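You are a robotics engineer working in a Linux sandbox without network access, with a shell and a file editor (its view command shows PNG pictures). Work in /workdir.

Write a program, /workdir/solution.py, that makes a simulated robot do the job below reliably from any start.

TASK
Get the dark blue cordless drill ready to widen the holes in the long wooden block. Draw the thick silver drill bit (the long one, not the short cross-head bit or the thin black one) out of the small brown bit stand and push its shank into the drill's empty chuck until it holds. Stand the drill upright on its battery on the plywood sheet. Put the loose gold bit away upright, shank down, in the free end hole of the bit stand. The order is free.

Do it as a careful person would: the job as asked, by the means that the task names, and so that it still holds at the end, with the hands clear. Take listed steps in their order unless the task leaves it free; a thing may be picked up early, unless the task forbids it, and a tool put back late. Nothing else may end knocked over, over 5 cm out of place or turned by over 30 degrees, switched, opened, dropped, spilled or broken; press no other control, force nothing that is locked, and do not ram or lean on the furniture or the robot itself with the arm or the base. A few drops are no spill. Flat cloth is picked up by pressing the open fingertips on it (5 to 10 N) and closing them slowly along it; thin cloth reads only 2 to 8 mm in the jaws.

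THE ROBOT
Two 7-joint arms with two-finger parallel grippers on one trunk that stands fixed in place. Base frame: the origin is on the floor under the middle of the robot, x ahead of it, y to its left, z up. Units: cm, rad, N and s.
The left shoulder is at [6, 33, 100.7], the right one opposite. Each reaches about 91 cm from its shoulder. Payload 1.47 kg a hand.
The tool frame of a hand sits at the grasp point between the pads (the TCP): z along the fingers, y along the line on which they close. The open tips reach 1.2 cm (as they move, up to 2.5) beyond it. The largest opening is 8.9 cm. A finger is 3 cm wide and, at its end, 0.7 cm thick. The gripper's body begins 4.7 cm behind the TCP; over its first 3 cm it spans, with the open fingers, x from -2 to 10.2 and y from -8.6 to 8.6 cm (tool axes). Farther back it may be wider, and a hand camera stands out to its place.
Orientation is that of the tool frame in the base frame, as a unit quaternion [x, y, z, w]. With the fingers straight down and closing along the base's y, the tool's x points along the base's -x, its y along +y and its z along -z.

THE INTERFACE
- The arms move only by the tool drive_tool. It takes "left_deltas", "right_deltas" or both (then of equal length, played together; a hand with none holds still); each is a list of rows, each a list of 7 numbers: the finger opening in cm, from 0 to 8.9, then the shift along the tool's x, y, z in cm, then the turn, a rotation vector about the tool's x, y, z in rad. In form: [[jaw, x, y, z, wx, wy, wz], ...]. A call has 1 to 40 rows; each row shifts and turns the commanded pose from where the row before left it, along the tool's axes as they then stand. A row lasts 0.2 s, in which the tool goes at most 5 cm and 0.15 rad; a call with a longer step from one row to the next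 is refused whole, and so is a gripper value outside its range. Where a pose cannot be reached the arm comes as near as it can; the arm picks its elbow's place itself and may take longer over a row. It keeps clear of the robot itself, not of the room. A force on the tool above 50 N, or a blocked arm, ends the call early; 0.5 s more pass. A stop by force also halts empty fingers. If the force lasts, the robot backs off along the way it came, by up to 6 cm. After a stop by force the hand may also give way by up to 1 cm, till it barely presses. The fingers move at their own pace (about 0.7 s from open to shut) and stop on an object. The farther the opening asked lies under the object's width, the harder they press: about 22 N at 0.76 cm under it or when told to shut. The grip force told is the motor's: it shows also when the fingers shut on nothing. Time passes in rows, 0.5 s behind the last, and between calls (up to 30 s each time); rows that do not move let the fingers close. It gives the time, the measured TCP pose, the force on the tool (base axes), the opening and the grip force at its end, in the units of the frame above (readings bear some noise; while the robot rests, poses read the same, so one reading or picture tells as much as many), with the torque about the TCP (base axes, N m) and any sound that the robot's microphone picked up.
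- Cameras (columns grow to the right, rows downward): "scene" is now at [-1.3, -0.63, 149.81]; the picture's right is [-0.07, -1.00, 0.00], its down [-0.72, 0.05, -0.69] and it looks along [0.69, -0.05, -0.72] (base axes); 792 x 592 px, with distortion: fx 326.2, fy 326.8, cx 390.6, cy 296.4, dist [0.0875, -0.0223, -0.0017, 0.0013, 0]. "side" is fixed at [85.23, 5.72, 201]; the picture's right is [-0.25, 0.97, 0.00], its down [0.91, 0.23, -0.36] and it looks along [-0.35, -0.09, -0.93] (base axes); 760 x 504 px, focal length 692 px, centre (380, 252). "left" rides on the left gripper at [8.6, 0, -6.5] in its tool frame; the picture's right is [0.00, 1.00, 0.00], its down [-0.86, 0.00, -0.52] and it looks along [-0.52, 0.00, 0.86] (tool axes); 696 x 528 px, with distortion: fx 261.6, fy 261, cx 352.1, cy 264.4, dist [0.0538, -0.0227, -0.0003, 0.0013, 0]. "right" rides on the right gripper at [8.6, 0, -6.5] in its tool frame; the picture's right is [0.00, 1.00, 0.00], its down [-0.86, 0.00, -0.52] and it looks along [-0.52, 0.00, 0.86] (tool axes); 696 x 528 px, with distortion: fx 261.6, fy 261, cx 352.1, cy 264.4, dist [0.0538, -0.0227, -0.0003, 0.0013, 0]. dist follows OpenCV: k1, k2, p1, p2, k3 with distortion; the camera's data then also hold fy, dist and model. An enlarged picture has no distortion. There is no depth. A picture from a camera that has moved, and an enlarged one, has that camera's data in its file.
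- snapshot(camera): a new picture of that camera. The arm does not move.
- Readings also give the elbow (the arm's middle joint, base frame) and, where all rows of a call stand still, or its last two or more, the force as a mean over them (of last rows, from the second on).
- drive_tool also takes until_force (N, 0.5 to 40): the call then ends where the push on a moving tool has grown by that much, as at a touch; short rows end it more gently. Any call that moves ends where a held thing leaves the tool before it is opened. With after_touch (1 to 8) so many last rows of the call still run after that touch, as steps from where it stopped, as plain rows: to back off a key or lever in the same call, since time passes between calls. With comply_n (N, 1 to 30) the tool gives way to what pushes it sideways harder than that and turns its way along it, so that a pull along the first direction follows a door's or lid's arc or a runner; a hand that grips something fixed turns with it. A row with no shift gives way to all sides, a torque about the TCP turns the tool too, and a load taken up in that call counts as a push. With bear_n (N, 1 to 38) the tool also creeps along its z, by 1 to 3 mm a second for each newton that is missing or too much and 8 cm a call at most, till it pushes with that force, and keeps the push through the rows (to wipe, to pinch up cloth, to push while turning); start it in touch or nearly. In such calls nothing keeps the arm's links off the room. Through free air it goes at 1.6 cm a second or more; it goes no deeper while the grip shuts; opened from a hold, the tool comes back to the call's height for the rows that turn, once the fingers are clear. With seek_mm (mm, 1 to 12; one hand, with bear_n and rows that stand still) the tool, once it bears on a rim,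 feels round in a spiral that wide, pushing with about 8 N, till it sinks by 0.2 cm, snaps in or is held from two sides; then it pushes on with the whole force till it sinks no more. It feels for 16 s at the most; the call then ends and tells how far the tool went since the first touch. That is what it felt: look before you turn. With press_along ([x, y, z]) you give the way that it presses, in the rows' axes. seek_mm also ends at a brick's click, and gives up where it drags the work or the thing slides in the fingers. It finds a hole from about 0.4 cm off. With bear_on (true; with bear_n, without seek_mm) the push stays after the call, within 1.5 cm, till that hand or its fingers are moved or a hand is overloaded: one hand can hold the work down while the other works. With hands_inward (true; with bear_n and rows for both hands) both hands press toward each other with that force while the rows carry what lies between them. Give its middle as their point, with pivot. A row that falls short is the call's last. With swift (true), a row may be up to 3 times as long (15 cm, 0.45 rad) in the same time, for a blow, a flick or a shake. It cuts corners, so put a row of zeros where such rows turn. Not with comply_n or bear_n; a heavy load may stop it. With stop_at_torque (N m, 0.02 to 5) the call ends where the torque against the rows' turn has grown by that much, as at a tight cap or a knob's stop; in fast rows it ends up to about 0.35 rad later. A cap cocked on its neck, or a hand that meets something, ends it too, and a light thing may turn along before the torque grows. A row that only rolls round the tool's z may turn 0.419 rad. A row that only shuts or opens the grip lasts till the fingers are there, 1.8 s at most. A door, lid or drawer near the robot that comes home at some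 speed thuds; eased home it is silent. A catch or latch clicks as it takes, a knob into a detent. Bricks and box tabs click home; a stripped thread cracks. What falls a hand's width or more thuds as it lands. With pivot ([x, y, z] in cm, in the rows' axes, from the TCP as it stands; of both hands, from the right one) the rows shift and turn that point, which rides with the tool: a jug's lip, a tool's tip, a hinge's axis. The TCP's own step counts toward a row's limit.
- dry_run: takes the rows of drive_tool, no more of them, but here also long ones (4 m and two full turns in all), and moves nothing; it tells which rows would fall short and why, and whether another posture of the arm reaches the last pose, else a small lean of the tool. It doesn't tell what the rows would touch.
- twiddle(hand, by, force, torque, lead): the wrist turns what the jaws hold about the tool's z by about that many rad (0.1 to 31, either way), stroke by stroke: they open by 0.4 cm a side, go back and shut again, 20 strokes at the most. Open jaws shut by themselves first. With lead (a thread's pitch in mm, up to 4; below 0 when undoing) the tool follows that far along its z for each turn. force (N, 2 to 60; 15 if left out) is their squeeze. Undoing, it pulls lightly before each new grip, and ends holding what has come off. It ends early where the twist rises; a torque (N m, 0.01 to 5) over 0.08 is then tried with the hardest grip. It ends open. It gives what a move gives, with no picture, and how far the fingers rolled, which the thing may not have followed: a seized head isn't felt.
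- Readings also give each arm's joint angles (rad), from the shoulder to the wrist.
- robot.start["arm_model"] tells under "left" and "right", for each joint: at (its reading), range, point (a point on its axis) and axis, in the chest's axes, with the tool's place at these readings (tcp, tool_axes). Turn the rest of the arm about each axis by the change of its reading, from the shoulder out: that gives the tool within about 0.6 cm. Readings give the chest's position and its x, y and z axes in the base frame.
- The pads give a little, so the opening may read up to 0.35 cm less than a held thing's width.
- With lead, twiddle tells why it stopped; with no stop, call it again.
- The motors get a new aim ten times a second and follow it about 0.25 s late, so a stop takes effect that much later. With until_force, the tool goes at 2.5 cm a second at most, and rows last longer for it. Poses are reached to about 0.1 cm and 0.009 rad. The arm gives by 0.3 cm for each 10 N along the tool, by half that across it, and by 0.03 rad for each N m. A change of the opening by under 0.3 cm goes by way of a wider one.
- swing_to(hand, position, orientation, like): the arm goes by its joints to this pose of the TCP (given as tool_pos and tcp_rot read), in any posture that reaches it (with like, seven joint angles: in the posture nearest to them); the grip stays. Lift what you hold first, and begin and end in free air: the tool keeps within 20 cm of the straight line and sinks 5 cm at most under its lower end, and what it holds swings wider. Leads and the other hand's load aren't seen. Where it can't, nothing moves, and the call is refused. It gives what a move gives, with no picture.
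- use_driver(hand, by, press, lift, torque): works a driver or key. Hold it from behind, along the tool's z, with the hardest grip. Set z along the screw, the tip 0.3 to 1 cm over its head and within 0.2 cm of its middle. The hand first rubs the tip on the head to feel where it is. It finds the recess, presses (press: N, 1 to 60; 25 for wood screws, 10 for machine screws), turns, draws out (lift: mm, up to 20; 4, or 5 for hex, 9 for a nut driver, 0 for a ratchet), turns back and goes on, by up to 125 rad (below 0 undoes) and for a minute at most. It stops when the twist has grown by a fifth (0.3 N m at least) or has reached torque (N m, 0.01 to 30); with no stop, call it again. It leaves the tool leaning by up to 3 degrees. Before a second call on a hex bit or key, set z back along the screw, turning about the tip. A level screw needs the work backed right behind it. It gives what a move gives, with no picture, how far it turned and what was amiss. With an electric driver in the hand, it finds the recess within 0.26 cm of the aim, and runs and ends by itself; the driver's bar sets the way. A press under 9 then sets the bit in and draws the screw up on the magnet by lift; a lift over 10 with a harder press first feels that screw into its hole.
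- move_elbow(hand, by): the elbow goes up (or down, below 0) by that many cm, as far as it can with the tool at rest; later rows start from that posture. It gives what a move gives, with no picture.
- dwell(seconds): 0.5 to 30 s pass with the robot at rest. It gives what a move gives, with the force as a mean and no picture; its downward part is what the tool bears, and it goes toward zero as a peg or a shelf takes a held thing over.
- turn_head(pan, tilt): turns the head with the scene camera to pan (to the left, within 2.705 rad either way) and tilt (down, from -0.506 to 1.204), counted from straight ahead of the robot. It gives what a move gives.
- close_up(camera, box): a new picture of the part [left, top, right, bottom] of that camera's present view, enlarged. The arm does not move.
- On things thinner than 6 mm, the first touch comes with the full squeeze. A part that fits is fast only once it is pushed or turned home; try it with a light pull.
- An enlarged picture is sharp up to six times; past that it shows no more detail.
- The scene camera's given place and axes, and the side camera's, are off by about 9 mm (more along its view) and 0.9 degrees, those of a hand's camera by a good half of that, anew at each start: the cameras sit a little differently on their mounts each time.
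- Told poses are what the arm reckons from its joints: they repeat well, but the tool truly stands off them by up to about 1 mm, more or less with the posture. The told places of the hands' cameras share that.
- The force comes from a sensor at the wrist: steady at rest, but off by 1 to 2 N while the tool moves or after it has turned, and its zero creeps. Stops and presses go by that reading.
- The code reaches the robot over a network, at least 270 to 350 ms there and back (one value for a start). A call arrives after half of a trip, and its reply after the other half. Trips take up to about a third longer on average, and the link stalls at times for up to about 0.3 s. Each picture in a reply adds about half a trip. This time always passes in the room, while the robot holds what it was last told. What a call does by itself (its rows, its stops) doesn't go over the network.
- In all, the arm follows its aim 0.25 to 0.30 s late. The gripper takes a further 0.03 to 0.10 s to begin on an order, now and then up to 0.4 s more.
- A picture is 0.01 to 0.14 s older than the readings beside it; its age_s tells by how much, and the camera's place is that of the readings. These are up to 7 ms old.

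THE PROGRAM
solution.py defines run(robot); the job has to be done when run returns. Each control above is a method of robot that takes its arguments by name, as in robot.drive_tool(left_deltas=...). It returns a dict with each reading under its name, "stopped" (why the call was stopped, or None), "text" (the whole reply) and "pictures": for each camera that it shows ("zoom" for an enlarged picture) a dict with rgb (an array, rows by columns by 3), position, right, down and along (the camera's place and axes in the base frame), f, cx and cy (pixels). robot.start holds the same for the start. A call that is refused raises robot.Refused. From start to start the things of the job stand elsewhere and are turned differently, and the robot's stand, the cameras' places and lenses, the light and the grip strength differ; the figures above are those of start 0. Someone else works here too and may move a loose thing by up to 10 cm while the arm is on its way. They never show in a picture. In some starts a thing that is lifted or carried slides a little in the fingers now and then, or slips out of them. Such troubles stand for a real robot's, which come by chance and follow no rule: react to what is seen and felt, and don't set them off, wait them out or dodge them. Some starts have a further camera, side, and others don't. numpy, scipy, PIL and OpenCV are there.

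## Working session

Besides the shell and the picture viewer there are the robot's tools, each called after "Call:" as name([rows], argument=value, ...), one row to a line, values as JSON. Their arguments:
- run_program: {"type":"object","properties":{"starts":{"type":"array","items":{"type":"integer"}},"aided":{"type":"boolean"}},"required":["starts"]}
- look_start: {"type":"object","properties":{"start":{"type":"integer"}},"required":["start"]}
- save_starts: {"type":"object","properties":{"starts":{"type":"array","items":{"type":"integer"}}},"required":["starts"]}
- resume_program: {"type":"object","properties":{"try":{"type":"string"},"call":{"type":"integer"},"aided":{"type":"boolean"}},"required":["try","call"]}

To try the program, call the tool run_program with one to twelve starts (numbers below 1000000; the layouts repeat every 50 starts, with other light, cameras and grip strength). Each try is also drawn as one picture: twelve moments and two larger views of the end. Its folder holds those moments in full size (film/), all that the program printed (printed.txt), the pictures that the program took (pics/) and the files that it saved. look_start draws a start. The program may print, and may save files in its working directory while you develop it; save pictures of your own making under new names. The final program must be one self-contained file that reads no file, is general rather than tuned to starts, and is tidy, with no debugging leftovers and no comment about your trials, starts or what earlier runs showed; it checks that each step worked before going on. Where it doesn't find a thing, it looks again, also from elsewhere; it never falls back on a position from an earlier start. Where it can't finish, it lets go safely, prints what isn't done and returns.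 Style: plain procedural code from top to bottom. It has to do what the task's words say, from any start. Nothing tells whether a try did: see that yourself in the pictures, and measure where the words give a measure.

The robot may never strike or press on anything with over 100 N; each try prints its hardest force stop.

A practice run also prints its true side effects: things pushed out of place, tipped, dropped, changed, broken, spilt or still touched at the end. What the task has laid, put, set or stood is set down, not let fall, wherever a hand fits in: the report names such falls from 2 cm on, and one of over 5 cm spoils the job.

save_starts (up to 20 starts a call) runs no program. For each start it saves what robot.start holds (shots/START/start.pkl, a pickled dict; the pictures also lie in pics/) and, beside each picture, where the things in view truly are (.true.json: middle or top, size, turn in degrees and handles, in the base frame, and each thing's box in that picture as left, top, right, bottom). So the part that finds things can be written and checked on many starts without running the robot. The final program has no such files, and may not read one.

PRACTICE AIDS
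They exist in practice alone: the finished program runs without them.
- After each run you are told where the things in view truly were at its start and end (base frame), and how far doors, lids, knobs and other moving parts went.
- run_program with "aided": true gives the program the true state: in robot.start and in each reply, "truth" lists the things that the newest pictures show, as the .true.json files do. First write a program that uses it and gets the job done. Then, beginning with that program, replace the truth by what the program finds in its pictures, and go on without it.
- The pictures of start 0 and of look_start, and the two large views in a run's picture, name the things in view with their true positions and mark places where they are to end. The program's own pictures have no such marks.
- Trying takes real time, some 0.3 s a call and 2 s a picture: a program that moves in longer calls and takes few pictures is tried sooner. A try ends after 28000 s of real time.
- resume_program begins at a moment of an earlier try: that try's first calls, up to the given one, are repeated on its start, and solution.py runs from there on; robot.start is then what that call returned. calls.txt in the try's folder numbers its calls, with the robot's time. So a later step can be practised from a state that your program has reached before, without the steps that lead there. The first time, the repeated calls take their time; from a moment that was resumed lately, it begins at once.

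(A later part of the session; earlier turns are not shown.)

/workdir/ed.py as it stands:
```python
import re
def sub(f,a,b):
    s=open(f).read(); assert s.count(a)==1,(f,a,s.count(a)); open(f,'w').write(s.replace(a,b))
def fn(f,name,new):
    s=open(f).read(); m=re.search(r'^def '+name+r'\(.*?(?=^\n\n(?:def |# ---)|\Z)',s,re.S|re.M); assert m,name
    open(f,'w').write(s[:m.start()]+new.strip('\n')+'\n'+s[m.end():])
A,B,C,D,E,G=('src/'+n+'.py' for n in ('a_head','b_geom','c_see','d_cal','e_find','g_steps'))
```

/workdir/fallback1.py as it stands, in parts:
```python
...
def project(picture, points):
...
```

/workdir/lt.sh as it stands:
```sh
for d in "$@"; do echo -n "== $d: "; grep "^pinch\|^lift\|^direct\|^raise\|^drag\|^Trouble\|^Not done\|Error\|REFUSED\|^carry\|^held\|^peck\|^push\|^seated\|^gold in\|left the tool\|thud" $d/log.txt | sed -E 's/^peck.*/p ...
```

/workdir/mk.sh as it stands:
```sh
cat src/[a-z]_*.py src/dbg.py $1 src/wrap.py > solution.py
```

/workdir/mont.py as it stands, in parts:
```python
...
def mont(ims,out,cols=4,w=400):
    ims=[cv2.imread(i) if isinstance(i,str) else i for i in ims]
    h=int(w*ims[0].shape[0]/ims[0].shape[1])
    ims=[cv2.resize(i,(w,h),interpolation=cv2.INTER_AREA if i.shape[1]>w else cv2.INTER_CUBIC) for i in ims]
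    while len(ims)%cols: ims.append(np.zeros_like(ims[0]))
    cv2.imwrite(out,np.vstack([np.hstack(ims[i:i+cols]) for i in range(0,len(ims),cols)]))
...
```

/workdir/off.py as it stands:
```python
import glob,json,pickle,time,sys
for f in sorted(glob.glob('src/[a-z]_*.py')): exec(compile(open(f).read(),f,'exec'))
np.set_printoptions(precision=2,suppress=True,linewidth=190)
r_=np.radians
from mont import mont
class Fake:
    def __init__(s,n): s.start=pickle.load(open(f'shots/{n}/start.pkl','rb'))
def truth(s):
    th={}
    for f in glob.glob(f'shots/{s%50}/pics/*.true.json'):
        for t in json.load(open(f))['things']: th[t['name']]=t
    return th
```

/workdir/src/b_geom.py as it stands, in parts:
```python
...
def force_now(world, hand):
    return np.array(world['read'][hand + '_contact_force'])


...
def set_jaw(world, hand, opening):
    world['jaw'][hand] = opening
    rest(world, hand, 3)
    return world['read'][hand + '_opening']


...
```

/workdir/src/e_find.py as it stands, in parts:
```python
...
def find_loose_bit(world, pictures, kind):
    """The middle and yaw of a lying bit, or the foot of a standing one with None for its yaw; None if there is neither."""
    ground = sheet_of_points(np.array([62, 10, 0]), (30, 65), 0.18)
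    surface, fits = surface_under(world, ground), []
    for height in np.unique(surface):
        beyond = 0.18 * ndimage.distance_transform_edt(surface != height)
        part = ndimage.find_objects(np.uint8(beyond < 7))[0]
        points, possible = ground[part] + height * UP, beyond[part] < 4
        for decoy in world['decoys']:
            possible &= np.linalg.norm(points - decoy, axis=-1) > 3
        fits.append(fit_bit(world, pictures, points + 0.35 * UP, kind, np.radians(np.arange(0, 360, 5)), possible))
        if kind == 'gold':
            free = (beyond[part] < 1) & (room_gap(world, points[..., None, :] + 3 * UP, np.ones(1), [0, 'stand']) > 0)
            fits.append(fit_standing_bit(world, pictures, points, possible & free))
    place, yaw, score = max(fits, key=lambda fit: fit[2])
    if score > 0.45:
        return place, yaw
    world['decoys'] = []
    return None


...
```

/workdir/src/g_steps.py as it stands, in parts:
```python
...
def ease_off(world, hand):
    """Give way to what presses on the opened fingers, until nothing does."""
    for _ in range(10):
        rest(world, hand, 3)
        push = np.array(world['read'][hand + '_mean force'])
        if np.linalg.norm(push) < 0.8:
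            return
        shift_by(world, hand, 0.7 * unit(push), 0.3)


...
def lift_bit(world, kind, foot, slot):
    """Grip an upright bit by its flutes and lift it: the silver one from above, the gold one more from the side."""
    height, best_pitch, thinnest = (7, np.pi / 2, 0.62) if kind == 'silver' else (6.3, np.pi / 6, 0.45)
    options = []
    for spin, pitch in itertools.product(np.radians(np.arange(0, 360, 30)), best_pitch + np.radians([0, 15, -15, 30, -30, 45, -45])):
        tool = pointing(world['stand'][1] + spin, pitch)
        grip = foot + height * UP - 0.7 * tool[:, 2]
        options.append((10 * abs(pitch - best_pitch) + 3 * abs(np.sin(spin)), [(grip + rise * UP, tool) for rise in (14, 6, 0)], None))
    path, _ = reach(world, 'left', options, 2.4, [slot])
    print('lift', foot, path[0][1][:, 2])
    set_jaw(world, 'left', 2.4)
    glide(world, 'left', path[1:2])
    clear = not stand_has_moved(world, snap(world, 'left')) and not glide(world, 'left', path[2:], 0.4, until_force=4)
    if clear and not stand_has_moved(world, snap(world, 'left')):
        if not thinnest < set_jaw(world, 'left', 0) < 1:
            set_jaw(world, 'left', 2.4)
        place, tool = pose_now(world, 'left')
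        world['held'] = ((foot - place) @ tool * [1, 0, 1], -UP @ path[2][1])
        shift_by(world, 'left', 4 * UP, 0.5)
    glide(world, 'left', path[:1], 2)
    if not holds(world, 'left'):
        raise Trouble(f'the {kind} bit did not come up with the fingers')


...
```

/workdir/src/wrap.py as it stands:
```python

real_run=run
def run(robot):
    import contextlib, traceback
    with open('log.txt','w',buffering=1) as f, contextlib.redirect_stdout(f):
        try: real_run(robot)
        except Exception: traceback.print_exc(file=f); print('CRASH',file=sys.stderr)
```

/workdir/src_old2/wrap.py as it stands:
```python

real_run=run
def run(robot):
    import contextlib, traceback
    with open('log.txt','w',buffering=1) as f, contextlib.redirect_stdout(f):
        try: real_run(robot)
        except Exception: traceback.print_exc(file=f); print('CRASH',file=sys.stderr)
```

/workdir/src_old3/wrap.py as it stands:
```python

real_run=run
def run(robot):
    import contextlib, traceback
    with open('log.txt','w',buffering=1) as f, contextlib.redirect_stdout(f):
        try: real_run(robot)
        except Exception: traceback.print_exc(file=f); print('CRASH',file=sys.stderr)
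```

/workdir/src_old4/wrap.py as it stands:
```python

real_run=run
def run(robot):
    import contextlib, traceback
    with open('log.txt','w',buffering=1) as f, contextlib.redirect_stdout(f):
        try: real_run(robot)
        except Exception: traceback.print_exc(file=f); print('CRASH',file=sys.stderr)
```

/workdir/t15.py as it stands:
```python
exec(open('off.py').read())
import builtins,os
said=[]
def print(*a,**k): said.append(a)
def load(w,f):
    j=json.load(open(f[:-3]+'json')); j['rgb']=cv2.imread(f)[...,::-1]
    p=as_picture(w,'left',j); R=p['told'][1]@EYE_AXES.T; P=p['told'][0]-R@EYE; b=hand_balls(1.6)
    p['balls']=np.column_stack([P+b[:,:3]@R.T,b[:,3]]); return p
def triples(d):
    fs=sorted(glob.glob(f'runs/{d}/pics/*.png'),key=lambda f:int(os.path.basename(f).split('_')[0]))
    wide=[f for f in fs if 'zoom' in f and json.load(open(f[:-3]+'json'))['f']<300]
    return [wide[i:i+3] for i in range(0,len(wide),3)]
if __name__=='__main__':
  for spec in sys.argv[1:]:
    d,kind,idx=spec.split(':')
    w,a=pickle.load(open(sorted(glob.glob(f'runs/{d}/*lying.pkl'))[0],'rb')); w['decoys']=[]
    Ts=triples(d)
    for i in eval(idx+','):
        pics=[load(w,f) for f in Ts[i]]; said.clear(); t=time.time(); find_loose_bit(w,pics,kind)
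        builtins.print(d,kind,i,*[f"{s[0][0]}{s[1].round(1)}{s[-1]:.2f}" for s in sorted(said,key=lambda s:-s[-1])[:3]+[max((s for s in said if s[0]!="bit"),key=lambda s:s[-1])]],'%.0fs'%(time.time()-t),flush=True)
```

```bash
cd /workdir && grep -n "^bit \|^standing\|^lift\|DROP" runs/039_start37/log.txt | sed -n 1,32p | cut -c1-120; grep "^bit \|^standing" runs/039_start3[05]/log.txt | cut -c1-120; cat > t16.py <<'EOF'
__name__='x'; exec(open('t15.py').read())
ims=[]
for d,c in (('039_start37',(59,8.9,78.7)),('039_start35',(54.4,25.5,83.1))):
    w,a=pickle.load(open(sorted(glob.glob(f'runs/{d}/*lying.pkl'))[0],'rb'))
    for f in triples(d)[-1 if '37' in d else -2]:
        p=load(w,f); u=project(p,np.array(c)); im=cv2.getRectSubPix(np.ascontiguousarray(p['rgb'][...,::-1]),(170,140),tuple(map(float,u))); ims.append(im)
mont(ims,'v/a.png',3,420)
EOF
python3 t16.py
```

```text
164:lift [59.35  7.77 76.02] [ 0. -0. -1.]
255:bit [54.44 15.22 75.37] 180.0 0.80281687
256:standing [36.62 14.5  75.02] 0.3466295994528319
257:bit [ 62.18 -31.76  76.57] 275.0 0.38431075
258:standing [ 57.68 -20.42  76.22] 0.19147124128379375
259:bit [59.48  7.84 78.77] 180.0 0.30033123
260:standing [51.92  9.28 78.42] 0.3611776303637782
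261:bit [62.   -7.46 85.47] 180.0 0.26838
262:standing [60.38 -5.48 85.12] 0.1433019716942234
267:bit [54.56 15.04 75.37] 180.0 0.8740141
274:bit [54.5  15.1  75.37] 180.0 0.925531
288:Trouble DROP 0.79 [([59.0, 8.9, 78.7], -89.0, 90)]
331:bit [76.94 11.62 75.37] 170.0 0.35209522
332:standing [62.    9.82 75.02] 0.6131983866629087
333:bit [ 62.18 -31.76  76.57] 275.0 0.38315636
334:standing [ 58.4  -21.86  76.22] 0.2242589139116819
335:bit [58.94  9.28 78.77] 180.0 0.45489973
336:standing [54.62  8.74 78.42] 0.3310520944914777
337:bit [61.82 -7.46 85.47] 180.0 0.26786742
338:standing [60.38 -5.48 85.12] 0.15622515461711362
341:lift [62.    9.82 75.02] [ 0.39 -0.77 -0.5 ]
392:bit [76.94 11.62 75.37] 170.0 0.35676032
393:standing [61.82  9.82 75.02] 0.5578429980127314
394:bit [ 62.18 -31.76  76.57] 275.0 0.38605618
395:standing [ 58.04 -20.6   76.22] 0.21249372466054206
396:bit [58.94  9.1  78.77] 180.0 0.45001072
397:standing [57.86  8.74 78.42] 0.3305004366738095
398:bit [62.   -7.46 85.47] 180.0 0.26303986
399:standing [60.38 -5.48 85.12] 0.14578788333553572
402:lift [61.82  9.82 75.02] [ 0.39 -0.77 -0.5 ]
453:bit [76.94 11.62 75.37] 170.0 0.35145676
454:standing [61.82  9.82 75.02] 0.5604740122703002
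runs/039_start30/log.txt:bit [49.94 10.18 75.1 ] 180.0 0.72747374
runs/039_start30/log.txt:standing [41.12 -2.42 74.75] 0.34610687069309065
runs/039_start30/log.txt:bit [48.14 -3.14 76.3 ] 180.0 0.31855917
runs/039_start30/log.txt:standing [ 69.02 -47.78  75.95] 0.12172999157149905
runs/039_start30/log.txt:bit [49.22 11.44 78.5 ] 180.0 0.31151384
runs/039_start30/log.txt:standing [49.4  20.98 78.15] 0.29029616986197954
runs/039_start30/log.txt:bit [ 52.46 -18.26  85.2 ] 355.0 0.23529729
runs/039_start30/log.txt:standing [54.62 -7.1  84.85] 0.05293421093884069
runs/039_start30/log.txt:bit [49.82 10.12 75.1 ] 180.0 0.8565526
runs/039_start30/log.txt:bit [49.82 10.06 75.1 ] 180.0 0.87989503
runs/039_start30/log.txt:bit [73.16 16.48 75.1 ] 175.0 0.35400525
runs/039_start30/log.txt:standing [45.62 12.52 74.75] 0.5406737060532534
runs/039_start30/log.txt:bit [48.14 -3.14 76.3 ] 180.0 0.320525
runs/039_start30/log.txt:standing [ 69.02 -47.78  75.95] 0.10895092949550564
runs/039_start30/log.txt:bit [46.88 28.54 78.5 ] 200.0 0.3014638
runs/039_start30/log.txt:standing [49.22 21.34 78.15] 0.25951521943042916
runs/039_start30/log.txt:bit [ 57.68 -12.5   85.2 ] 180.0 0.23364338
runs/039_start30/log.txt:standing [ 52.28 -13.94  84.85] 0.0589278422680614
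runs/039_start35/log.txt:bit [54.44 15.04 75.43] 180.0 0.7660117
runs/039_start35/log.txt:standing [45.08  2.8  75.08] 0.31304882701454134
runs/039_start35/log.txt:bit [83.24  1.72 76.63] 180.0 0.34172672
runs/039_start35/log.txt:standing [ 66.14 -15.02  76.28] 0.05621313131195062
runs/039_start35/log.txt:bit [42.56 23.32 78.83] 125.00000000000001 0.29945248
runs/039_start35/log.txt:standing [46.34 26.02 78.48] 0.24065779252705505
runs/039_start35/log.txt:bit [66.68 -1.34 85.53] 320.0 0.19915964
runs/039_start35/log.txt:standing [57.86 -2.6  85.18] 0.07956894536109027
runs/039_start35/log.txt:bit [54.56 14.98 75.43] 180.0 0.85878
runs/039_start35/log.txt:bit [54.56 14.98 75.43] 180.0 0.92180264
runs/039_start35/log.txt:bit [85.94  0.64 75.43] 0.0 0.3635654
runs/039_start35/log.txt:standing [54.26 25.48 75.08] 0.5009106189494487
runs/039_start35/log.txt:bit [82.7   1.72 76.63] 5.0 0.33102974
runs/039_start35/log.txt:standing [ 84.32 -43.46  76.28] 0.05633422096683005
runs/039_start35/log.txt:bit [42.56 23.32 78.83] 125.00000000000001 0.2925592
runs/039_start35/log.txt:standing [54.26 25.3  78.48] 0.8296099035237697
runs/039_start35/log.txt:bit [66.68 -1.16 85.53] 325.0 0.19719961
runs/039_start35/log.txt:standing [57.86 -2.6  85.18] 0.08895762841336499
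```

View /workdir/v/a.png

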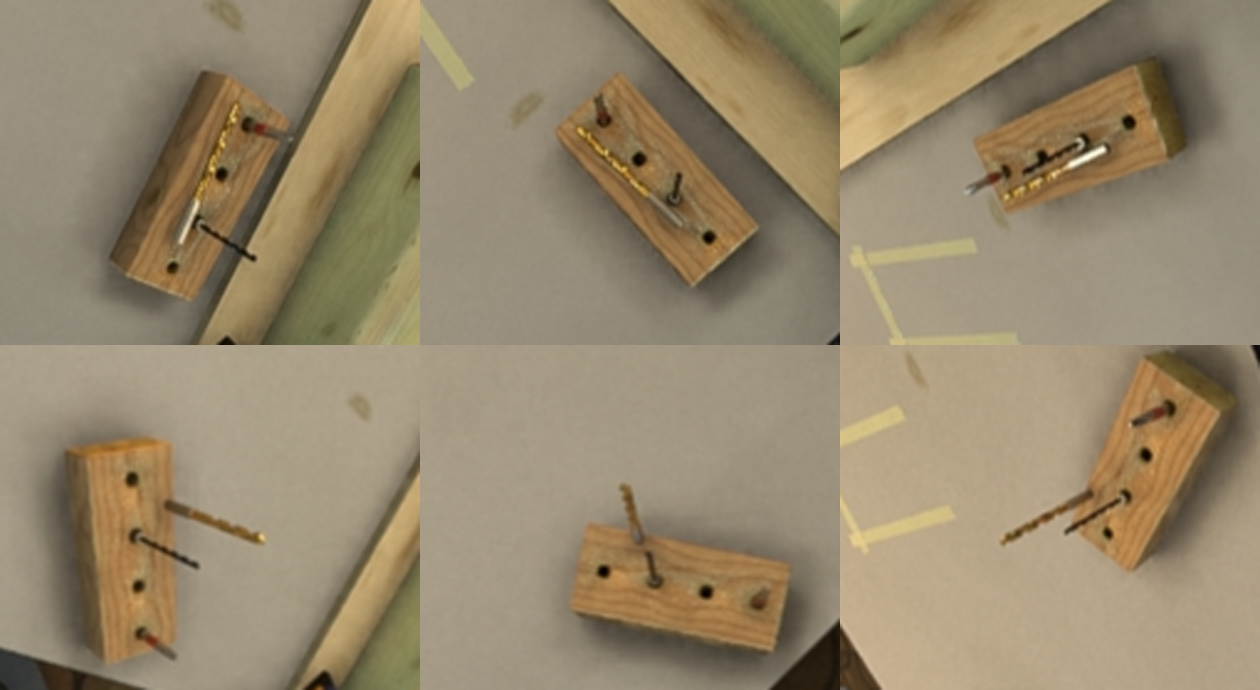

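```bash
cd /workdir && cat > e13.py <<'EOF'
exec(open('ed.py').read())
sub(E,"free = (beyond[part] < 1) &","free = (beyond[part] == 0) &")
sub(E,"""    if score > 0.45:
        return place, yaw""","""    if score > 0.42:
        return place, yaw""")
sub(G,"""        if not thinnest < set_jaw(world, 'left', 0) < 1:
            set_jaw(world, 'left', 2.4)
""","""        if not thinnest < set_jaw(world, 'left', 0) < 1:
            set_jaw(world, 'left', 2.4)
            world['decoys'].append(foot)
""")
sub(G,"push = np.array(world['read'][hand + '_mean force'])","push = np.array(world['read'].get(hand + '_mean force', force_now(world, hand)))")
EOF
python3 e13.py; echo "attempt.__defaults__=(6,)" > x15.py; sh mk.sh x15.py
```

```text
(no output)
```

Call:
run_program(starts=[39,52,65,67,68,72,76,77,81,83], aided=true)

```text
start 39: the program ran to its end; ended at 520 s after 253 calls; force stops 0; side effects: none; picture: runs/040_start39/film.png
truly, at the start (base frame, cm): drill chuck middle [65.0, 21.0, 106.2], turned to -0.0 degrees (shut 0.0, open 360.0); cordless angle drill middle [65.0, 23.1, 94.4], turned -90.0 degrees; plywood sheet top [62.0, -32.0, 76.2], turned 90.0 degrees; gold drill bit middle [54.8, 10.0, 75.3], turned 90.0 degrees; first bit stand hole top [64.0, 2.8, 76.0], turned -3.0 degrees
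truly, at the end (base frame, cm): drill chuck middle [54.0, -30.0, 107.4], turned to -0.2 degrees (shut 0.0, open 360.0); cordless angle drill middle [55.6, -31.2, 95.6], turned 143.0 degrees; plywood sheet top [62.0, -32.0, 76.2], turned 90.0 degrees; gold drill bit middle [63.9, 2.9, 80.7], turned -29.0 degrees; first bit stand hole top [64.0, 2.8, 76.0], turned -3.0 degrees; thick silver drill bit middle [50.5, -27.3, 107.4], turned -127.0 degrees; drill direction switch middle [55.9, -32.1, 97.4], slid to 0.5 (shut -0.5, open 0.5); drill trigger middle [55.2, -30.9, 94.1], slid to -0.0 (shut 0.0, open 0.7)
truly, parts that move: drill chuck turns from 0 (shut) to 360 (open) degrees: -0 at the start, -0.2 to -0 on the way, -0.2 at the end; drill direction switch slides from -5 (shut) to 5 (open) mm: 5 at the start, 5 to 5 on the way, 5 at the end; drill trigger slides from 0 (shut) to 7 (open) mm: -0 at the start, -0 to -0 on the way, -0 at the end; sleep key slides from 0 (shut) to 2 (open) mm: -0 at the start, -0 to -0 on the way, -0 at the end; mute key slides from 0 (shut) to 2 (open) mm: -0 at the start, -0 to -0 on the way, -0 at the end; quieter key slides from 0 (shut) to 2 (open) mm: -0 at the start, -0 to -0 on the way, -0 at the end; louder key slides from 0 (shut) to 2 (open) mm: -0 at the start, -0 to -0 on the way, -0 at the end; zoom key slides from 0 (shut) to 2 (open) mm: -0 at the start, -0 to -0 on the way, -0 at the end

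start 52: the program ran to its end; ended at 459 s after 212 calls; force stops 0; side effects: none; picture: runs/040_start52/film.png
truly, at the start (base frame, cm): drill chuck middle [65.0, 26.0, 106.2], turned to -0.0 degrees (shut 0.0, open 360.0); cordless angle drill middle [65.0, 28.1, 94.4], turned -90.0 degrees; plywood sheet top [62.0, -27.0, 76.2], turned 90.0 degrees; gold drill bit middle [54.8, 15.0, 75.3], turned 90.0 degrees; first bit stand hole top [52.9, 21.8, 76.0], turned -7.0 degrees; bar clamp middle [42.4, 0.5, 68.1], turned 152.0 degrees; wooden block middle [55.6, -9.2, 80.6], turned 90.0 degrees; drill direction switch middle [65.5, 28.9, 96.2], slid to 0.5 (shut -0.5, open 0.5); thick silver drill bit middle [46.0, 22.6, 80.7], turned -7.0 degrees; cross-head driver bit middle [42.5, 23.0, 79.5], turned -7.0 degrees
truly, at the end (base frame, cm): drill chuck middle [50.1, -27.5, 107.4], turned to -0.9 degrees (shut 0.0, open 360.0); cordless angle drill middle [52.0, -28.2, 95.6], turned 162.0 degrees; plywood sheet top [62.0, -27.0, 76.2], turned 90.0 degrees; gold drill bit middle [52.9, 21.7, 80.7], turned 13.0 degrees; first bit stand hole top [52.9, 21.8, 76.0], turned -7.0 degrees; thick silver drill bit middle [46.0, -26.2, 107.4], turned 72.0 degrees; drill direction switch middle [52.6, -28.9, 97.4], slid to 0.5 (shut -0.5, open 0.5); drill trigger middle [51.6, -28.0, 94.1], slid to -0.0 (shut 0.0, open 0.7)
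truly, parts that move: drill chuck turns from 0 (shut) to 360 (open) degrees: -0 at the start, -0.9 to 0.3 on the way, -0.9 at the end; drill direction switch slides from -5 (shut) to 5 (open) mm: 5 at the start, 5 to 5 on the way, 5 at the end; drill trigger slides from 0 (shut) to 7 (open) mm: -0 at the start, -0 to -0 on the way, -0 at the end; sleep key slides from 0 (shut) to 2 (open) mm: -0 at the start, -0 to -0 on the way, -0 at the end; mute key slides from 0 (shut) to 2 (open) mm: -0 at the start, -0 to -0 on the way, -0 at the end; zoom key slides from 0 (shut) to 2 (open) mm: -0 at the start, -0 to -0 on the way, -0 at the end; escape key slides from 0 (shut) to 4 (open) mm: -0 at the start, -0 to -0 on the way, -0 at the end; sliding clamp jaw slides from 0 (shut) to 135 (open) mm: 41.7 at the start, 41.7 to 41.7 on the way, 41.7 at the end

start 65: the program ran to its end; ended at 602 s after 285 calls; force stops 0; side effects: none; picture: runs/040_start65/film.png
truly, at the start (base frame, cm): drill chuck middle [70.0, 26.0, 106.2], turned to -0.0 degrees (shut 0.0, open 360.0); cordless angle drill middle [70.0, 28.1, 94.4], turned -90.0 degrees; plywood sheet top [67.0, -27.0, 76.2], turned 90.0 degrees; gold drill bit middle [59.8, 15.0, 75.3], turned 90.0 degrees; first bit stand hole top [61.4, 9.8, 76.0], turned 158.0 degrees
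truly, at the end (base frame, cm): drill chuck middle [55.6, -26.2, 107.4], turned to -0.1 degrees (shut 0.0, open 360.0); cordless angle drill middle [57.0, -27.6, 95.6], turned 136.0 degrees; plywood sheet top [67.0, -27.0, 76.2], turned 90.0 degrees; gold drill bit middle [61.5, 9.9, 80.7], turned -17.0 degrees; first bit stand hole top [61.4, 9.8, 76.0], turned 158.0 degrees; thick silver drill bit middle [52.5, -23.2, 107.4], turned 46.0 degrees; drill direction switch middle [57.3, -28.5, 97.4], slid to 0.5 (shut -0.5, open 0.5); drill trigger middle [56.7, -27.3, 94.1], slid to -0.0 (shut 0.0, open 0.7)
truly, parts that move: drill chuck turns from 0 (shut) to 360 (open) degrees: -0 at the start, -0.1 to -0 on the way, -0.1 at the end; drill direction switch slides from -5 (shut) to 5 (open) mm: 5 at the start, 5 to 5 on the way, 5 at the end; drill trigger slides from 0 (shut) to 7 (open) mm: -0 at the start, -0 to -0 on the way, -0 at the end; sleep key slides from 0 (shut) to 2 (open) mm: -0 at the start, -0 to -0 on the way, -0 at the end; mute key slides from 0 (shut) to 2 (open) mm: -0 at the start, -0 to -0 on the way, -0 at the end; zoom key slides from 0 (shut) to 2 (open) mm: -0 at the start, -0 to -0 on the way, -0 at the end; escape key slides from 0 (shut) to 4 (open) mm: -0 at the start, -0 to -0 on the way, -0 at the end; sliding clamp jaw slides from 0 (shut) to 135 (open) mm: 41.7 at the start, 41.7 to 41.7 on the way, 41.7 at the end

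start 67: the program ran to its end; ended at 1147 s after 464 calls; force stops 0; side effects: none; picture: runs/040_start67/film.png
truly, at the start (base frame, cm): drill chuck middle [70.0, 31.0, 106.2], turned to -0.0 degrees (shut 0.0, open 360.0); cordless angle drill middle [70.0, 33.1, 94.4], turned -90.0 degrees; plywood sheet top [67.0, -22.0, 76.2], turned 90.0 degrees; gold drill bit middle [59.8, 20.0, 75.3], turned 90.0 degrees; first bit stand hole top [59.6, 36.3, 76.0], turned 44.0 degrees
truly, at the end (base frame, cm): drill chuck middle [52.7, -19.4, 107.4], turned to -0.8 degrees (shut 0.0, open 360.0); cordless angle drill middle [54.3, -20.7, 95.6], turned 141.0 degrees; plywood sheet top [67.0, -22.0, 76.2], turned 90.0 degrees; gold drill bit middle [59.4, 35.9, 80.7], turned 176.0 degrees; first bit stand hole top [59.6, 35.9, 76.0], turned 42.0 degrees; thick silver drill bit middle [49.3, -16.7, 107.4], turned 51.0 degrees; drill direction switch middle [54.6, -21.6, 97.4], slid to 0.5 (shut -0.5, open 0.5)
truly, parts that move: drill chuck turns from 0 (shut) to 360 (open) degrees: -0 at the start, -0.8 to 0.2 on the way, -0.8 at the end; drill direction switch slides from -5 (shut) to 5 (open) mm: 5 at the start, 5 to 5 on the way, 5 at the end; drill trigger slides from 0 (shut) to 7 (open) mm: -0 at the start, -0 to -0 on the way, -0 at the end; sleep key slides from 0 (shut) to 2 (open) mm: -0 at the start, -0 to -0 on the way, -0 at the end; mute key slides from 0 (shut) to 2 (open) mm: -0 at the start, -0 to -0 on the way, -0 at the end; escape key slides from 0 (shut) to 4 (open) mm: -0 at the start, -0 to -0 on the way, -0 at the end; zoom key slides from 0 (shut) to 2 (open) mm: -0 at the start, -0 to -0 on the way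, -0 at the end; sliding clamp jaw slides from 0 (shut) to 135 (open) mm: 41.7 at the start, 41.7 to 41.7 on the way, 41.7 at the end

start 68: the program ran to its end; ended at 648 s after 305 calls; force stops 0; side effects: none; picture: runs/040_start68/film.png
truly, at the start (base frame, cm): drill chuck middle [65.0, 21.1, 106.2], turned to -0.0 degrees (shut 0.0, open 360.0); cordless angle drill middle [65.0, 23.1, 94.4], turned -90.0 degrees; plywood sheet top [62.0, -32.0, 76.2], turned 90.0 degrees; gold drill bit middle [54.7, 10.0, 75.3], turned 90.0 degrees; first bit stand hole top [56.1, 17.3, 76.0], turned -91.0 degrees; drill direction switch middle [65.5, 23.9, 96.2], slid to 0.5 (shut -0.5, open 0.5); drill trigger middle [65.0, 22.6, 92.9], slid to -0.0 (shut 0.0, open 0.7)
truly, at the end (base frame, cm): drill chuck middle [53.0, -29.5, 107.4], turned to 0.9 degrees (shut 0.0, open 360.0); cordless angle drill middle [54.6, -30.8, 95.6], turned 140.0 degrees; plywood sheet top [62.0, -32.0, 76.2], turned 90.0 degrees; gold drill bit middle [56.1, 17.3, 80.7], turned 41.0 degrees; first bit stand hole top [56.1, 17.3, 76.0], turned -91.0 degrees; thick silver drill bit middle [49.7, -26.8, 107.4], turned -130.0 degrees; drill direction switch middle [54.9, -31.7, 97.4], slid to 0.5 (shut -0.5, open 0.5); drill trigger middle [54.3, -30.6, 94.1], slid to -0.0 (shut 0.0, open 0.7)
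truly, parts that move: drill chuck turns from 0 (shut) to 360 (open) degrees: -0 at the start, -0 to 1.9 on the way, 0.9 at the end; drill direction switch slides from -5 (shut) to 5 (open) mm: 5 at the start, 5 to 5 on the way, 5 at the end; drill trigger slides from 0 (shut) to 7 (open) mm: -0 at the start, -0 to -0 on the way, -0 at the end; sleep key slides from 0 (shut) to 2 (open) mm: -0 at the start, -0 to -0 on the way, -0 at the end; mute key slides from 0 (shut) to 2 (open) mm: -0 at the start, -0 to -0 on the way, -0 at the end; quieter key slides from 0 (shut) to 2 (open) mm: -0 at the start, -0 to -0 on the way, -0 at the end; louder key slides from 0 (shut) to 2 (open) mm: -0 at the start, -0 to -0 on the way, -0 at the end; escape key slides from 0 (shut) to 4 (open) mm: -0 at the start, -0 to -0 on the way, -0 at the end

start 72: the program ran to its end; ended at 545 s after 256 calls; force stops 0; side effects: none; picture: runs/040_start72/film.png
truly, at the start (base frame, cm): drill chuck middle [70.0, 26.1, 106.2], turned to -0.0 degrees (shut 0.0, open 360.0); cordless angle drill middle [70.0, 28.1, 94.4], turned -90.0 degrees; plywood sheet top [67.0, -27.0, 76.2], turned 90.0 degrees; gold drill bit middle [59.7, 15.0, 75.3], turned 90.0 degrees; first bit stand hole top [71.9, 6.4, 76.0], turned -17.0 degrees
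truly, at the end (base frame, cm): drill chuck middle [54.7, -24.6, 107.4], turned to -0.2 degrees (shut 0.0, open 360.0); cordless angle drill middle [56.2, -25.9, 95.6], turned 138.0 degrees; plywood sheet top [67.0, -27.0, 76.2], turned 90.0 degrees; gold drill bit middle [71.9, 6.6, 80.7], turned -17.0 degrees; first bit stand hole top [71.9, 6.5, 76.0], turned -17.0 degrees; thick silver drill bit middle [51.5, -21.7, 107.4], turned 48.0 degrees; drill direction switch middle [56.4, -26.8, 97.4], slid to 0.5 (shut -0.5, open 0.5); drill trigger middle [55.8, -25.6, 94.1], slid to -0.0 (shut 0.0, open 0.7)
truly, parts that move: drill chuck turns from 0 (shut) to 360 (open) degrees: -0 at the start, -0.3 to -0 on the way, -0.2 at the end; drill direction switch slides from -5 (shut) to 5 (open) mm: 5 at the start, 5 to 5 on the way, 5 at the end; drill trigger slides from 0 (shut) to 7 (open) mm: -0 at the start, -0 to -0 on the way, -0 at the end; sleep key slides from 0 (shut) to 2 (open) mm: -0 at the start, -0 to -0 on the way, -0 at the end; mute key slides from 0 (shut) to 2 (open) mm: -0 at the start, -0 to -0 on the way, -0 at the end; zoom key slides from 0 (shut) to 2 (open) mm: -0 at the start, -0 to -0 on the way, -0 at the end; escape key slides from 0 (shut) to 4 (open) mm: -0 at the start, -0 to -0 on the way, -0 at the end; sliding clamp jaw slides from 0 (shut) to 135 (open) mm: 41.7 at the start, 41.7 to 41.7 on the way, 41.7 at the end

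start 76: the program ran to its end; ended at 492 s after 247 calls; force stops 0; side effects: none; picture: runs/040_start76/film.png
truly, at the start (base frame, cm): drill chuck middle [65.0, 21.0, 106.2], turned to -0.0 degrees (shut 0.0, open 360.0); cordless angle drill middle [65.0, 23.1, 94.4], turned -90.0 degrees; plywood sheet top [62.0, -32.0, 76.2], turned 90.0 degrees; gold drill bit middle [54.8, 10.0, 75.3], turned 90.0 degrees; first bit stand hole top [68.7, 2.5, 76.0], turned 11.0 degrees; drill direction switch middle [65.5, 23.9, 96.2], slid to 0.5 (shut -0.5, open 0.5)
truly, at the end (base frame, cm): drill chuck middle [52.6, -28.9, 107.4], turned to 0.4 degrees (shut 0.0, open 360.0); cordless angle drill middle [54.1, -30.2, 95.6], turned 140.0 degrees; plywood sheet top [62.0, -32.0, 76.2], turned 90.0 degrees; gold drill bit middle [68.7, 2.5, 80.7], turned 9.0 degrees; first bit stand hole top [68.7, 2.5, 76.0], turned 11.0 degrees; thick silver drill bit middle [49.3, -26.1, 107.4], turned -130.0 degrees; drill direction switch middle [54.4, -31.1, 97.4], slid to 0.5 (shut -0.5, open 0.5); drill trigger middle [53.8, -29.9, 94.1], slid to -0.0 (shut 0.0, open 0.7)
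truly, parts that move: drill chuck turns from 0 (shut) to 360 (open) degrees: -0 at the start, -0 to 0.6 on the way, 0.4 at the end; drill direction switch slides from -5 (shut) to 5 (open) mm: 5 at the start, 5 to 5 on the way, 5 at the end; drill trigger slides from 0 (shut) to 7 (open) mm: -0 at the start, -0 to -0 on the way, -0 at the end; sleep key slides from 0 (shut) to 2 (open) mm: -0 at the start, -0 to -0 on the way, -0 at the end; mute key slides from 0 (shut) to 2 (open) mm: -0 at the start, -0 to -0 on the way, -0 at the end; quieter key slides from 0 (shut) to 2 (open) mm: -0 at the start, -0 to -0 on the way, -0 at the end; louder key slides from 0 (shut) to 2 (open) mm: -0 at the start, -0 to -0 on the way, -0 at the end; zoom key slides from 0 (shut) to 2 (open) mm: -0 at the start, -0 to -0 on the way, -0 at the end

start 77: the program ran to its end; ended at 687 s after 306 calls; force stops 0; side effects: none; picture: runs/040_start77/film.png
truly, at the start (base frame, cm): drill chuck middle [65.0, 26.0, 106.2], turned to -0.0 degrees (shut 0.0, open 360.0); cordless angle drill middle [65.0, 28.1, 94.4], turned -90.0 degrees; plywood sheet top [62.0, -27.0, 76.2], turned 90.0 degrees; gold drill bit middle [54.8, 15.0, 75.3], turned 90.0 degrees; first bit stand hole top [55.5, 10.3, 76.0], turned -179.0 degrees
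truly, at the end (base frame, cm): drill chuck middle [54.9, -25.8, 107.4], turned to -0.5 degrees (shut 0.0, open 360.0); cordless angle drill middle [56.4, -27.2, 95.6], turned 136.0 degrees; plywood sheet top [62.0, -27.0, 76.2], turned 90.0 degrees; gold drill bit middle [55.5, 10.3, 80.7], turned -164.0 degrees; first bit stand hole top [55.5, 10.3, 76.0], turned -179.0 degrees; thick silver drill bit middle [51.8, -22.8, 107.4], turned -134.0 degrees; drill direction switch middle [56.6, -28.1, 97.4], slid to 0.5 (shut -0.5, open 0.5); drill trigger middle [56.1, -26.9, 94.1], slid to -0.0 (shut 0.0, open 0.7)
truly, parts that move: drill chuck turns from 0 (shut) to 360 (open) degrees: -0 at the start, -0.6 to -0 on the way, -0.5 at the end; drill direction switch slides from -5 (shut) to 5 (open) mm: 5 at the start, 5 to 5 on the way, 5 at the end; drill trigger slides from 0 (shut) to 7 (open) mm: -0 at the start, -0 to -0 on the way, -0 at the end; sleep key slides from 0 (shut) to 2 (open) mm: -0 at the start, -0 to -0 on the way, -0 at the end; zoom key slides from 0 (shut) to 2 (open) mm: -0 at the start, -0 to -0 on the way, -0 at the end; escape key slides from 0 (shut) to 4 (open) mm: -0 at the start, -0 to -0 on the way, -0 at the end; quieter key slides from 0 (shut) to 2 (open) mm: -0 at the start, -0 to -0 on the way, -0 at the end; web key slides from 0 (shut) to 2 (open) mm: -0 at the start, -0 to -0 on the way, -0 at the end

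start 81: the program ran to its end; ended at 458 s after 214 calls; force stops 0; side effects: none; picture: runs/040_start81/film.png
truly, at the start (base frame, cm): drill chuck middle [65.0, 21.0, 106.2], turned to -0.0 degrees (shut 0.0, open 360.0); cordless angle drill middle [65.0, 23.1, 94.4], turned -90.0 degrees; plywood sheet top [62.0, -32.0, 76.2], turned 90.0 degrees; gold drill bit middle [54.8, 10.0, 75.3], turned 90.0 degrees; first bit stand hole top [67.9, 4.4, 76.0], turned 8.0 degrees; bar clamp middle [42.4, -4.5, 68.1], turned 152.0 degrees; wooden block middle [55.6, -14.2, 80.6], turned 90.0 degrees
truly, at the end (base frame, cm): drill chuck middle [53.9, -30.5, 107.4], turned to -0.3 degrees (shut 0.0, open 360.0); cordless angle drill middle [55.5, -31.7, 95.6], turned 142.0 degrees; plywood sheet top [62.0, -32.0, 76.2], turned 90.0 degrees; gold drill bit middle [67.9, 4.4, 80.7], turned -5.0 degrees; first bit stand hole top [67.9, 4.4, 76.0], turned 8.0 degrees; thick silver drill bit middle [50.5, -27.8, 107.4], turned 52.0 degrees; drill direction switch middle [55.9, -32.6, 97.4], slid to 0.5 (shut -0.5, open 0.5); drill trigger middle [55.2, -31.4, 94.1], slid to -0.0 (shut 0.0, open 0.7)
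truly, parts that move: drill chuck turns from 0 (shut) to 360 (open) degrees: -0 at the start, -0.4 to -0 on the way, -0.3 at the end; drill direction switch slides from -5 (shut) to 5 (open) mm: 5 at the start, 5 to 5 on the way, 5 at the end; drill trigger slides from 0 (shut) to 7 (open) mm: -0 at the start, -0 to -0 on the way, -0 at the end; sleep key slides from 0 (shut) to 2 (open) mm: -0 at the start, -0 to -0 on the way, -0 at the end; mute key slides from 0 (shut) to 2 (open) mm: -0 at the start, -0 to -0 on the way, -0 at the end; escape key slides from 0 (shut) to 4 (open) mm: -0 at the start, -0 to -0 on the way, -0 at the end; zoom key slides from 0 (shut) to 2 (open) mm: -0 at the start, -0 to -0 on the way, -0 at the end; quieter key slides from 0 (shut) to 2 (open) mm: -0 at the start, -0 to -0 on the way, -0 at the end

start 83: the program ran to its end; ended at 580 s after 271 calls; force stops 0; side effects: none; picture: runs/040_start83/film.png
truly, at the start (base frame, cm): drill chuck middle [60.0, 26.0, 106.2], turned to -0.0 degrees (shut 0.0, open 360.0); cordless angle drill middle [60.0, 28.1, 94.4], turned -90.0 degrees; plywood sheet top [57.0, -27.0, 76.2], turned 90.0 degrees; gold drill bit middle [49.8, 15.0, 75.3], turned 90.0 degrees; first bit stand hole top [62.8, 7.8, 76.0], turned -90.0 degrees; wooden block middle [50.6, -9.2, 80.6], turned 90.0 degrees; bar clamp middle [37.4, 0.5, 68.1], turned 152.0 degrees
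truly, at the end (base frame, cm): drill chuck middle [53.6, -24.4, 107.4], turned to 2.9 degrees (shut 0.0, open 360.0); cordless angle drill middle [55.1, -25.8, 95.6], turned 138.0 degrees; plywood sheet top [57.0, -27.0, 76.2], turned 90.0 degrees; gold drill bit middle [62.7, 7.8, 80.7], turned 77.0 degrees; first bit stand hole top [62.7, 7.7, 76.0], turned -91.0 degrees; thick silver drill bit middle [50.4, -21.6, 107.4], turned -132.0 degrees; drill direction switch middle [55.4, -26.7, 97.4], slid to 0.5 (shut -0.5, open 0.5); drill trigger middle [54.8, -25.5, 94.1], slid to -0.0 (shut 0.0, open 0.7)
truly, parts that move: drill chuck turns from 0 (shut) to 360 (open) degrees: -0 at the start, -0 to 3 on the way, 2.9 at the end; drill direction switch slides from -5 (shut) to 5 (open) mm: 5 at the start, 5 to 5 on the way, 5 at the end; drill trigger slides from 0 (shut) to 7 (open) mm: -0 at the start, -0 to -0 on the way, -0 at the end; escape key slides from 0 (shut) to 4 (open) mm: -0 at the start, -0 to -0 on the way, -0 at the end; f-one key slides from 0 (shut) to 4 (open) mm: -0 at the start, -0 to -0 on the way, -0 at the end; zoom key slides from 0 (shut) to 2 (open) mm: -0 at the start, -0 to -0 on the way, -0 at the end; f-two key slides from 0 (shut) to 4 (open) mm: -0 at the start, -0 to -0 on the way, -0 at the end; sleep key slides from 0 (shut) to 2 (open) mm: -0 at the start, -0 to -0 on the way, -0 at the end
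```

```bash
cd /workdir; sh lt.sh runs/040* | sed 's/Trouble in putting the gold bit away/TG/g; s/direct True;//g'
```

```text
== runs/040_start39: carry 95 [ 57. -31. 106.13];lift [56.91 3.36 75.93] [ 0. -0. -1.];held [0.09 0. 7.35] 91.00 0.93;p;push 14 2.24 True;pinch True 2.5;TG: the fingers missed the gold bit;pinch True 2.49;raise (0, -100);held [-7.26 0. 2.11] 180.0 0.96;p;seated True 2.30;gold in 1.0;
== runs/040_start52: carry 95 [ 57. -26. 106.3];lift [45.93 22.61 76.1 ] [ 0. -0. -1.];held [0.03 0. 7.82] 92.00 0.87;p;push 14 2.60 True;pinch True 2.5;raise (7, -100);held [-7.28 0. 2.08] 181.0 0.97;p;seated True 2.35;gold in 1.0;
== runs/040_start65: carry 95 [ 58. -27. 106.12];lift [67.95 7.01 75.92] [ 0. -0. -1.];held [-0.03 0. 7.56] 91.00 0.93;p;push 14 2.80 True;REF;Trouble in leaving the drill upright on the plywood: the upright drill is not in sight;REF;pinch False -2.0;drag [-3.5 6.06 0. ] [180. 173.];pinch True 2.49;raise (0, -100);held [-7.09 0. 2.11] 180.0 0.93;p;p;seated True 2.18;gold in 1.0;
== runs/040_start67: carry 95 [ 57. -21. 106.44];lift [54.55 31.12 76.24] [ 0. 0. -1.];held [0.17 0. 7.38] 91.00 0.97;p;p;p;p;push 14 2.26 True;pinch True 2.5;TG: the fingers missed the gold bit;pinch True 2.5;raise (4, -80);held [-6.74 0. 2.11] 180.0 0.97;p;p;p;p;seated False 1.09;TG: the gold bit is not in its hole;pinch True 2.5;raise (0, -70);278 play<glide<raise_bit<pick_up_bit left the tool;TG: the gold bit did not come up with the fingers;lift [55.7 56.62 75.24] [ 0.63 0.6 -0.5 ];held [-5.31 0. 3.57] 150.00 0.95;p;p;p;p;p;p;p;p;p;p;p;p;p;p;p;p;p;p;p;p;p;p;p;p;p;p;p;p;p;p;p;p;p;p;p;p;p;p;p;p;p;p;p;p;p;TG: the gold bit is not in its hole;pinch False 0.0;drag [-1.81 6.76 0. ] [ 0. 155.];pinch True 2.49;raise (0, -70);held [-6.76 0. 1.91] 181.0 0.96;p;p;p;seated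 True 1.83;gold in 1.0;
== runs/040_start68: carry 95 [ 57. -31. 106.34];lift [56.34 24.34 76.14] [-0. -0. -1.];held [0.07 0. 8.3 ] 84.00 0.70;held [-0.06 0. 8.36] 88.00 0.86;held [-0.11 0. 8.39] 89.00 0.90;p;push 14 2.82 True;pinch True 2.5;raise (7, -100);200 play<glide<raise_bit<pick_up_bit left the tool;TG: the gold bit did not come up with the fingers;pinch True 2.5;raise (4, -80);238 play<glide<raise_bit<pick_up_bit thud;TG: the gold bit did not come up with the fingers;lift [50.3 8.92 75.14] [ 0.43 -0.75 -0.5 ];held [-6.34 0. 4.95] 127.00 0.46;p;p;seated True 2.10;gold in 1.0;
== runs/040_start72: carry 95 [ 57. -26. 106.21];lift [65.46 8.46 76.01] [ 0. -0. -1.];held [-0.32 0. 7.78] 94.00 0.75;held [-0.08 0. 7.69] 90.00 0.95;held [-0.08 0. 7.72] 90.00 0.94;p;push 14 2.67 True;pinch False -2.0;drag [-3.5 6.06 0. ] [180. 174.];pinch True 2.49;raise (0, -90);held [-7.24 0. 2.11] 180.0 0.94;p;seated True 2.28;gold in 1.0;
== runs/040_start76: carry 95 [ 57. -31. 106.33];lift [61.81 1.13 76.13] [ 0. 0. -1.];held [-0.21 0. 7.99] 90.00 0.89;p;push 14 2.61 True;pinch True 2.5;raise (0, -110);held [-7.22 0. 2.03] 181.0 0.97;p;seated True 2.20;gold in 1.0;
== runs/040_start77: carry 95 [ 57. -27. 106.11];lift [62.41 10.34 75.91] [ 0. 0. -1.];held [-0.21 0. 7.74] 91.00 0.89;p;p;p;push 14 2.62 True;pinch False -5.0;drag [-3.5 6.06 0. ] [-180. -180.];pinch True 2.5;TG: the fingers missed the gold bit;pinch False 0.0;drag [0. 7. 0.] [177. 155.];pinch True 2.49;raise (0, -110);held [-7.15 0. 2.27] 180.0 0.92;p;seated True 2.31;gold in 1.0;
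== runs/040_start81: carry 95 [ 57. -31. 106.27];lift [61. 3.46 76.07] [ 0. 0. -1.];held [0.11 0. 8.03] 90.00 0.92;p;push 14 2.95 True;pinch True 1.60;raise (2, -100);held [-6.29 0. 1.75] 180.0 0.97;p;seated True 2.23;gold in 1.0;
== runs/040_start83: carry 105 [ 57. -26. 106.35];lift [62.62 14.74 76.15] [-0. -0. -1.];held [0.1 0. 7.7] 89.00 0.93;p;push 14 2.54 True;pinch True 2.5;raise (0, -140);direct False;REF;REF;REF;REF;REF;189 travel<reach<carry_bit<line_up thud;190 travel<reach<carry_bit<line_up left the tool;TG: the left arm was stopped on its way;pinch True 2.50;raise (0, -90);direct False;REF;REF;REF;held [-7.15 0. 2.26] 178.0 0.54;p;p;seated True 2.47;gold in 1.0;
```

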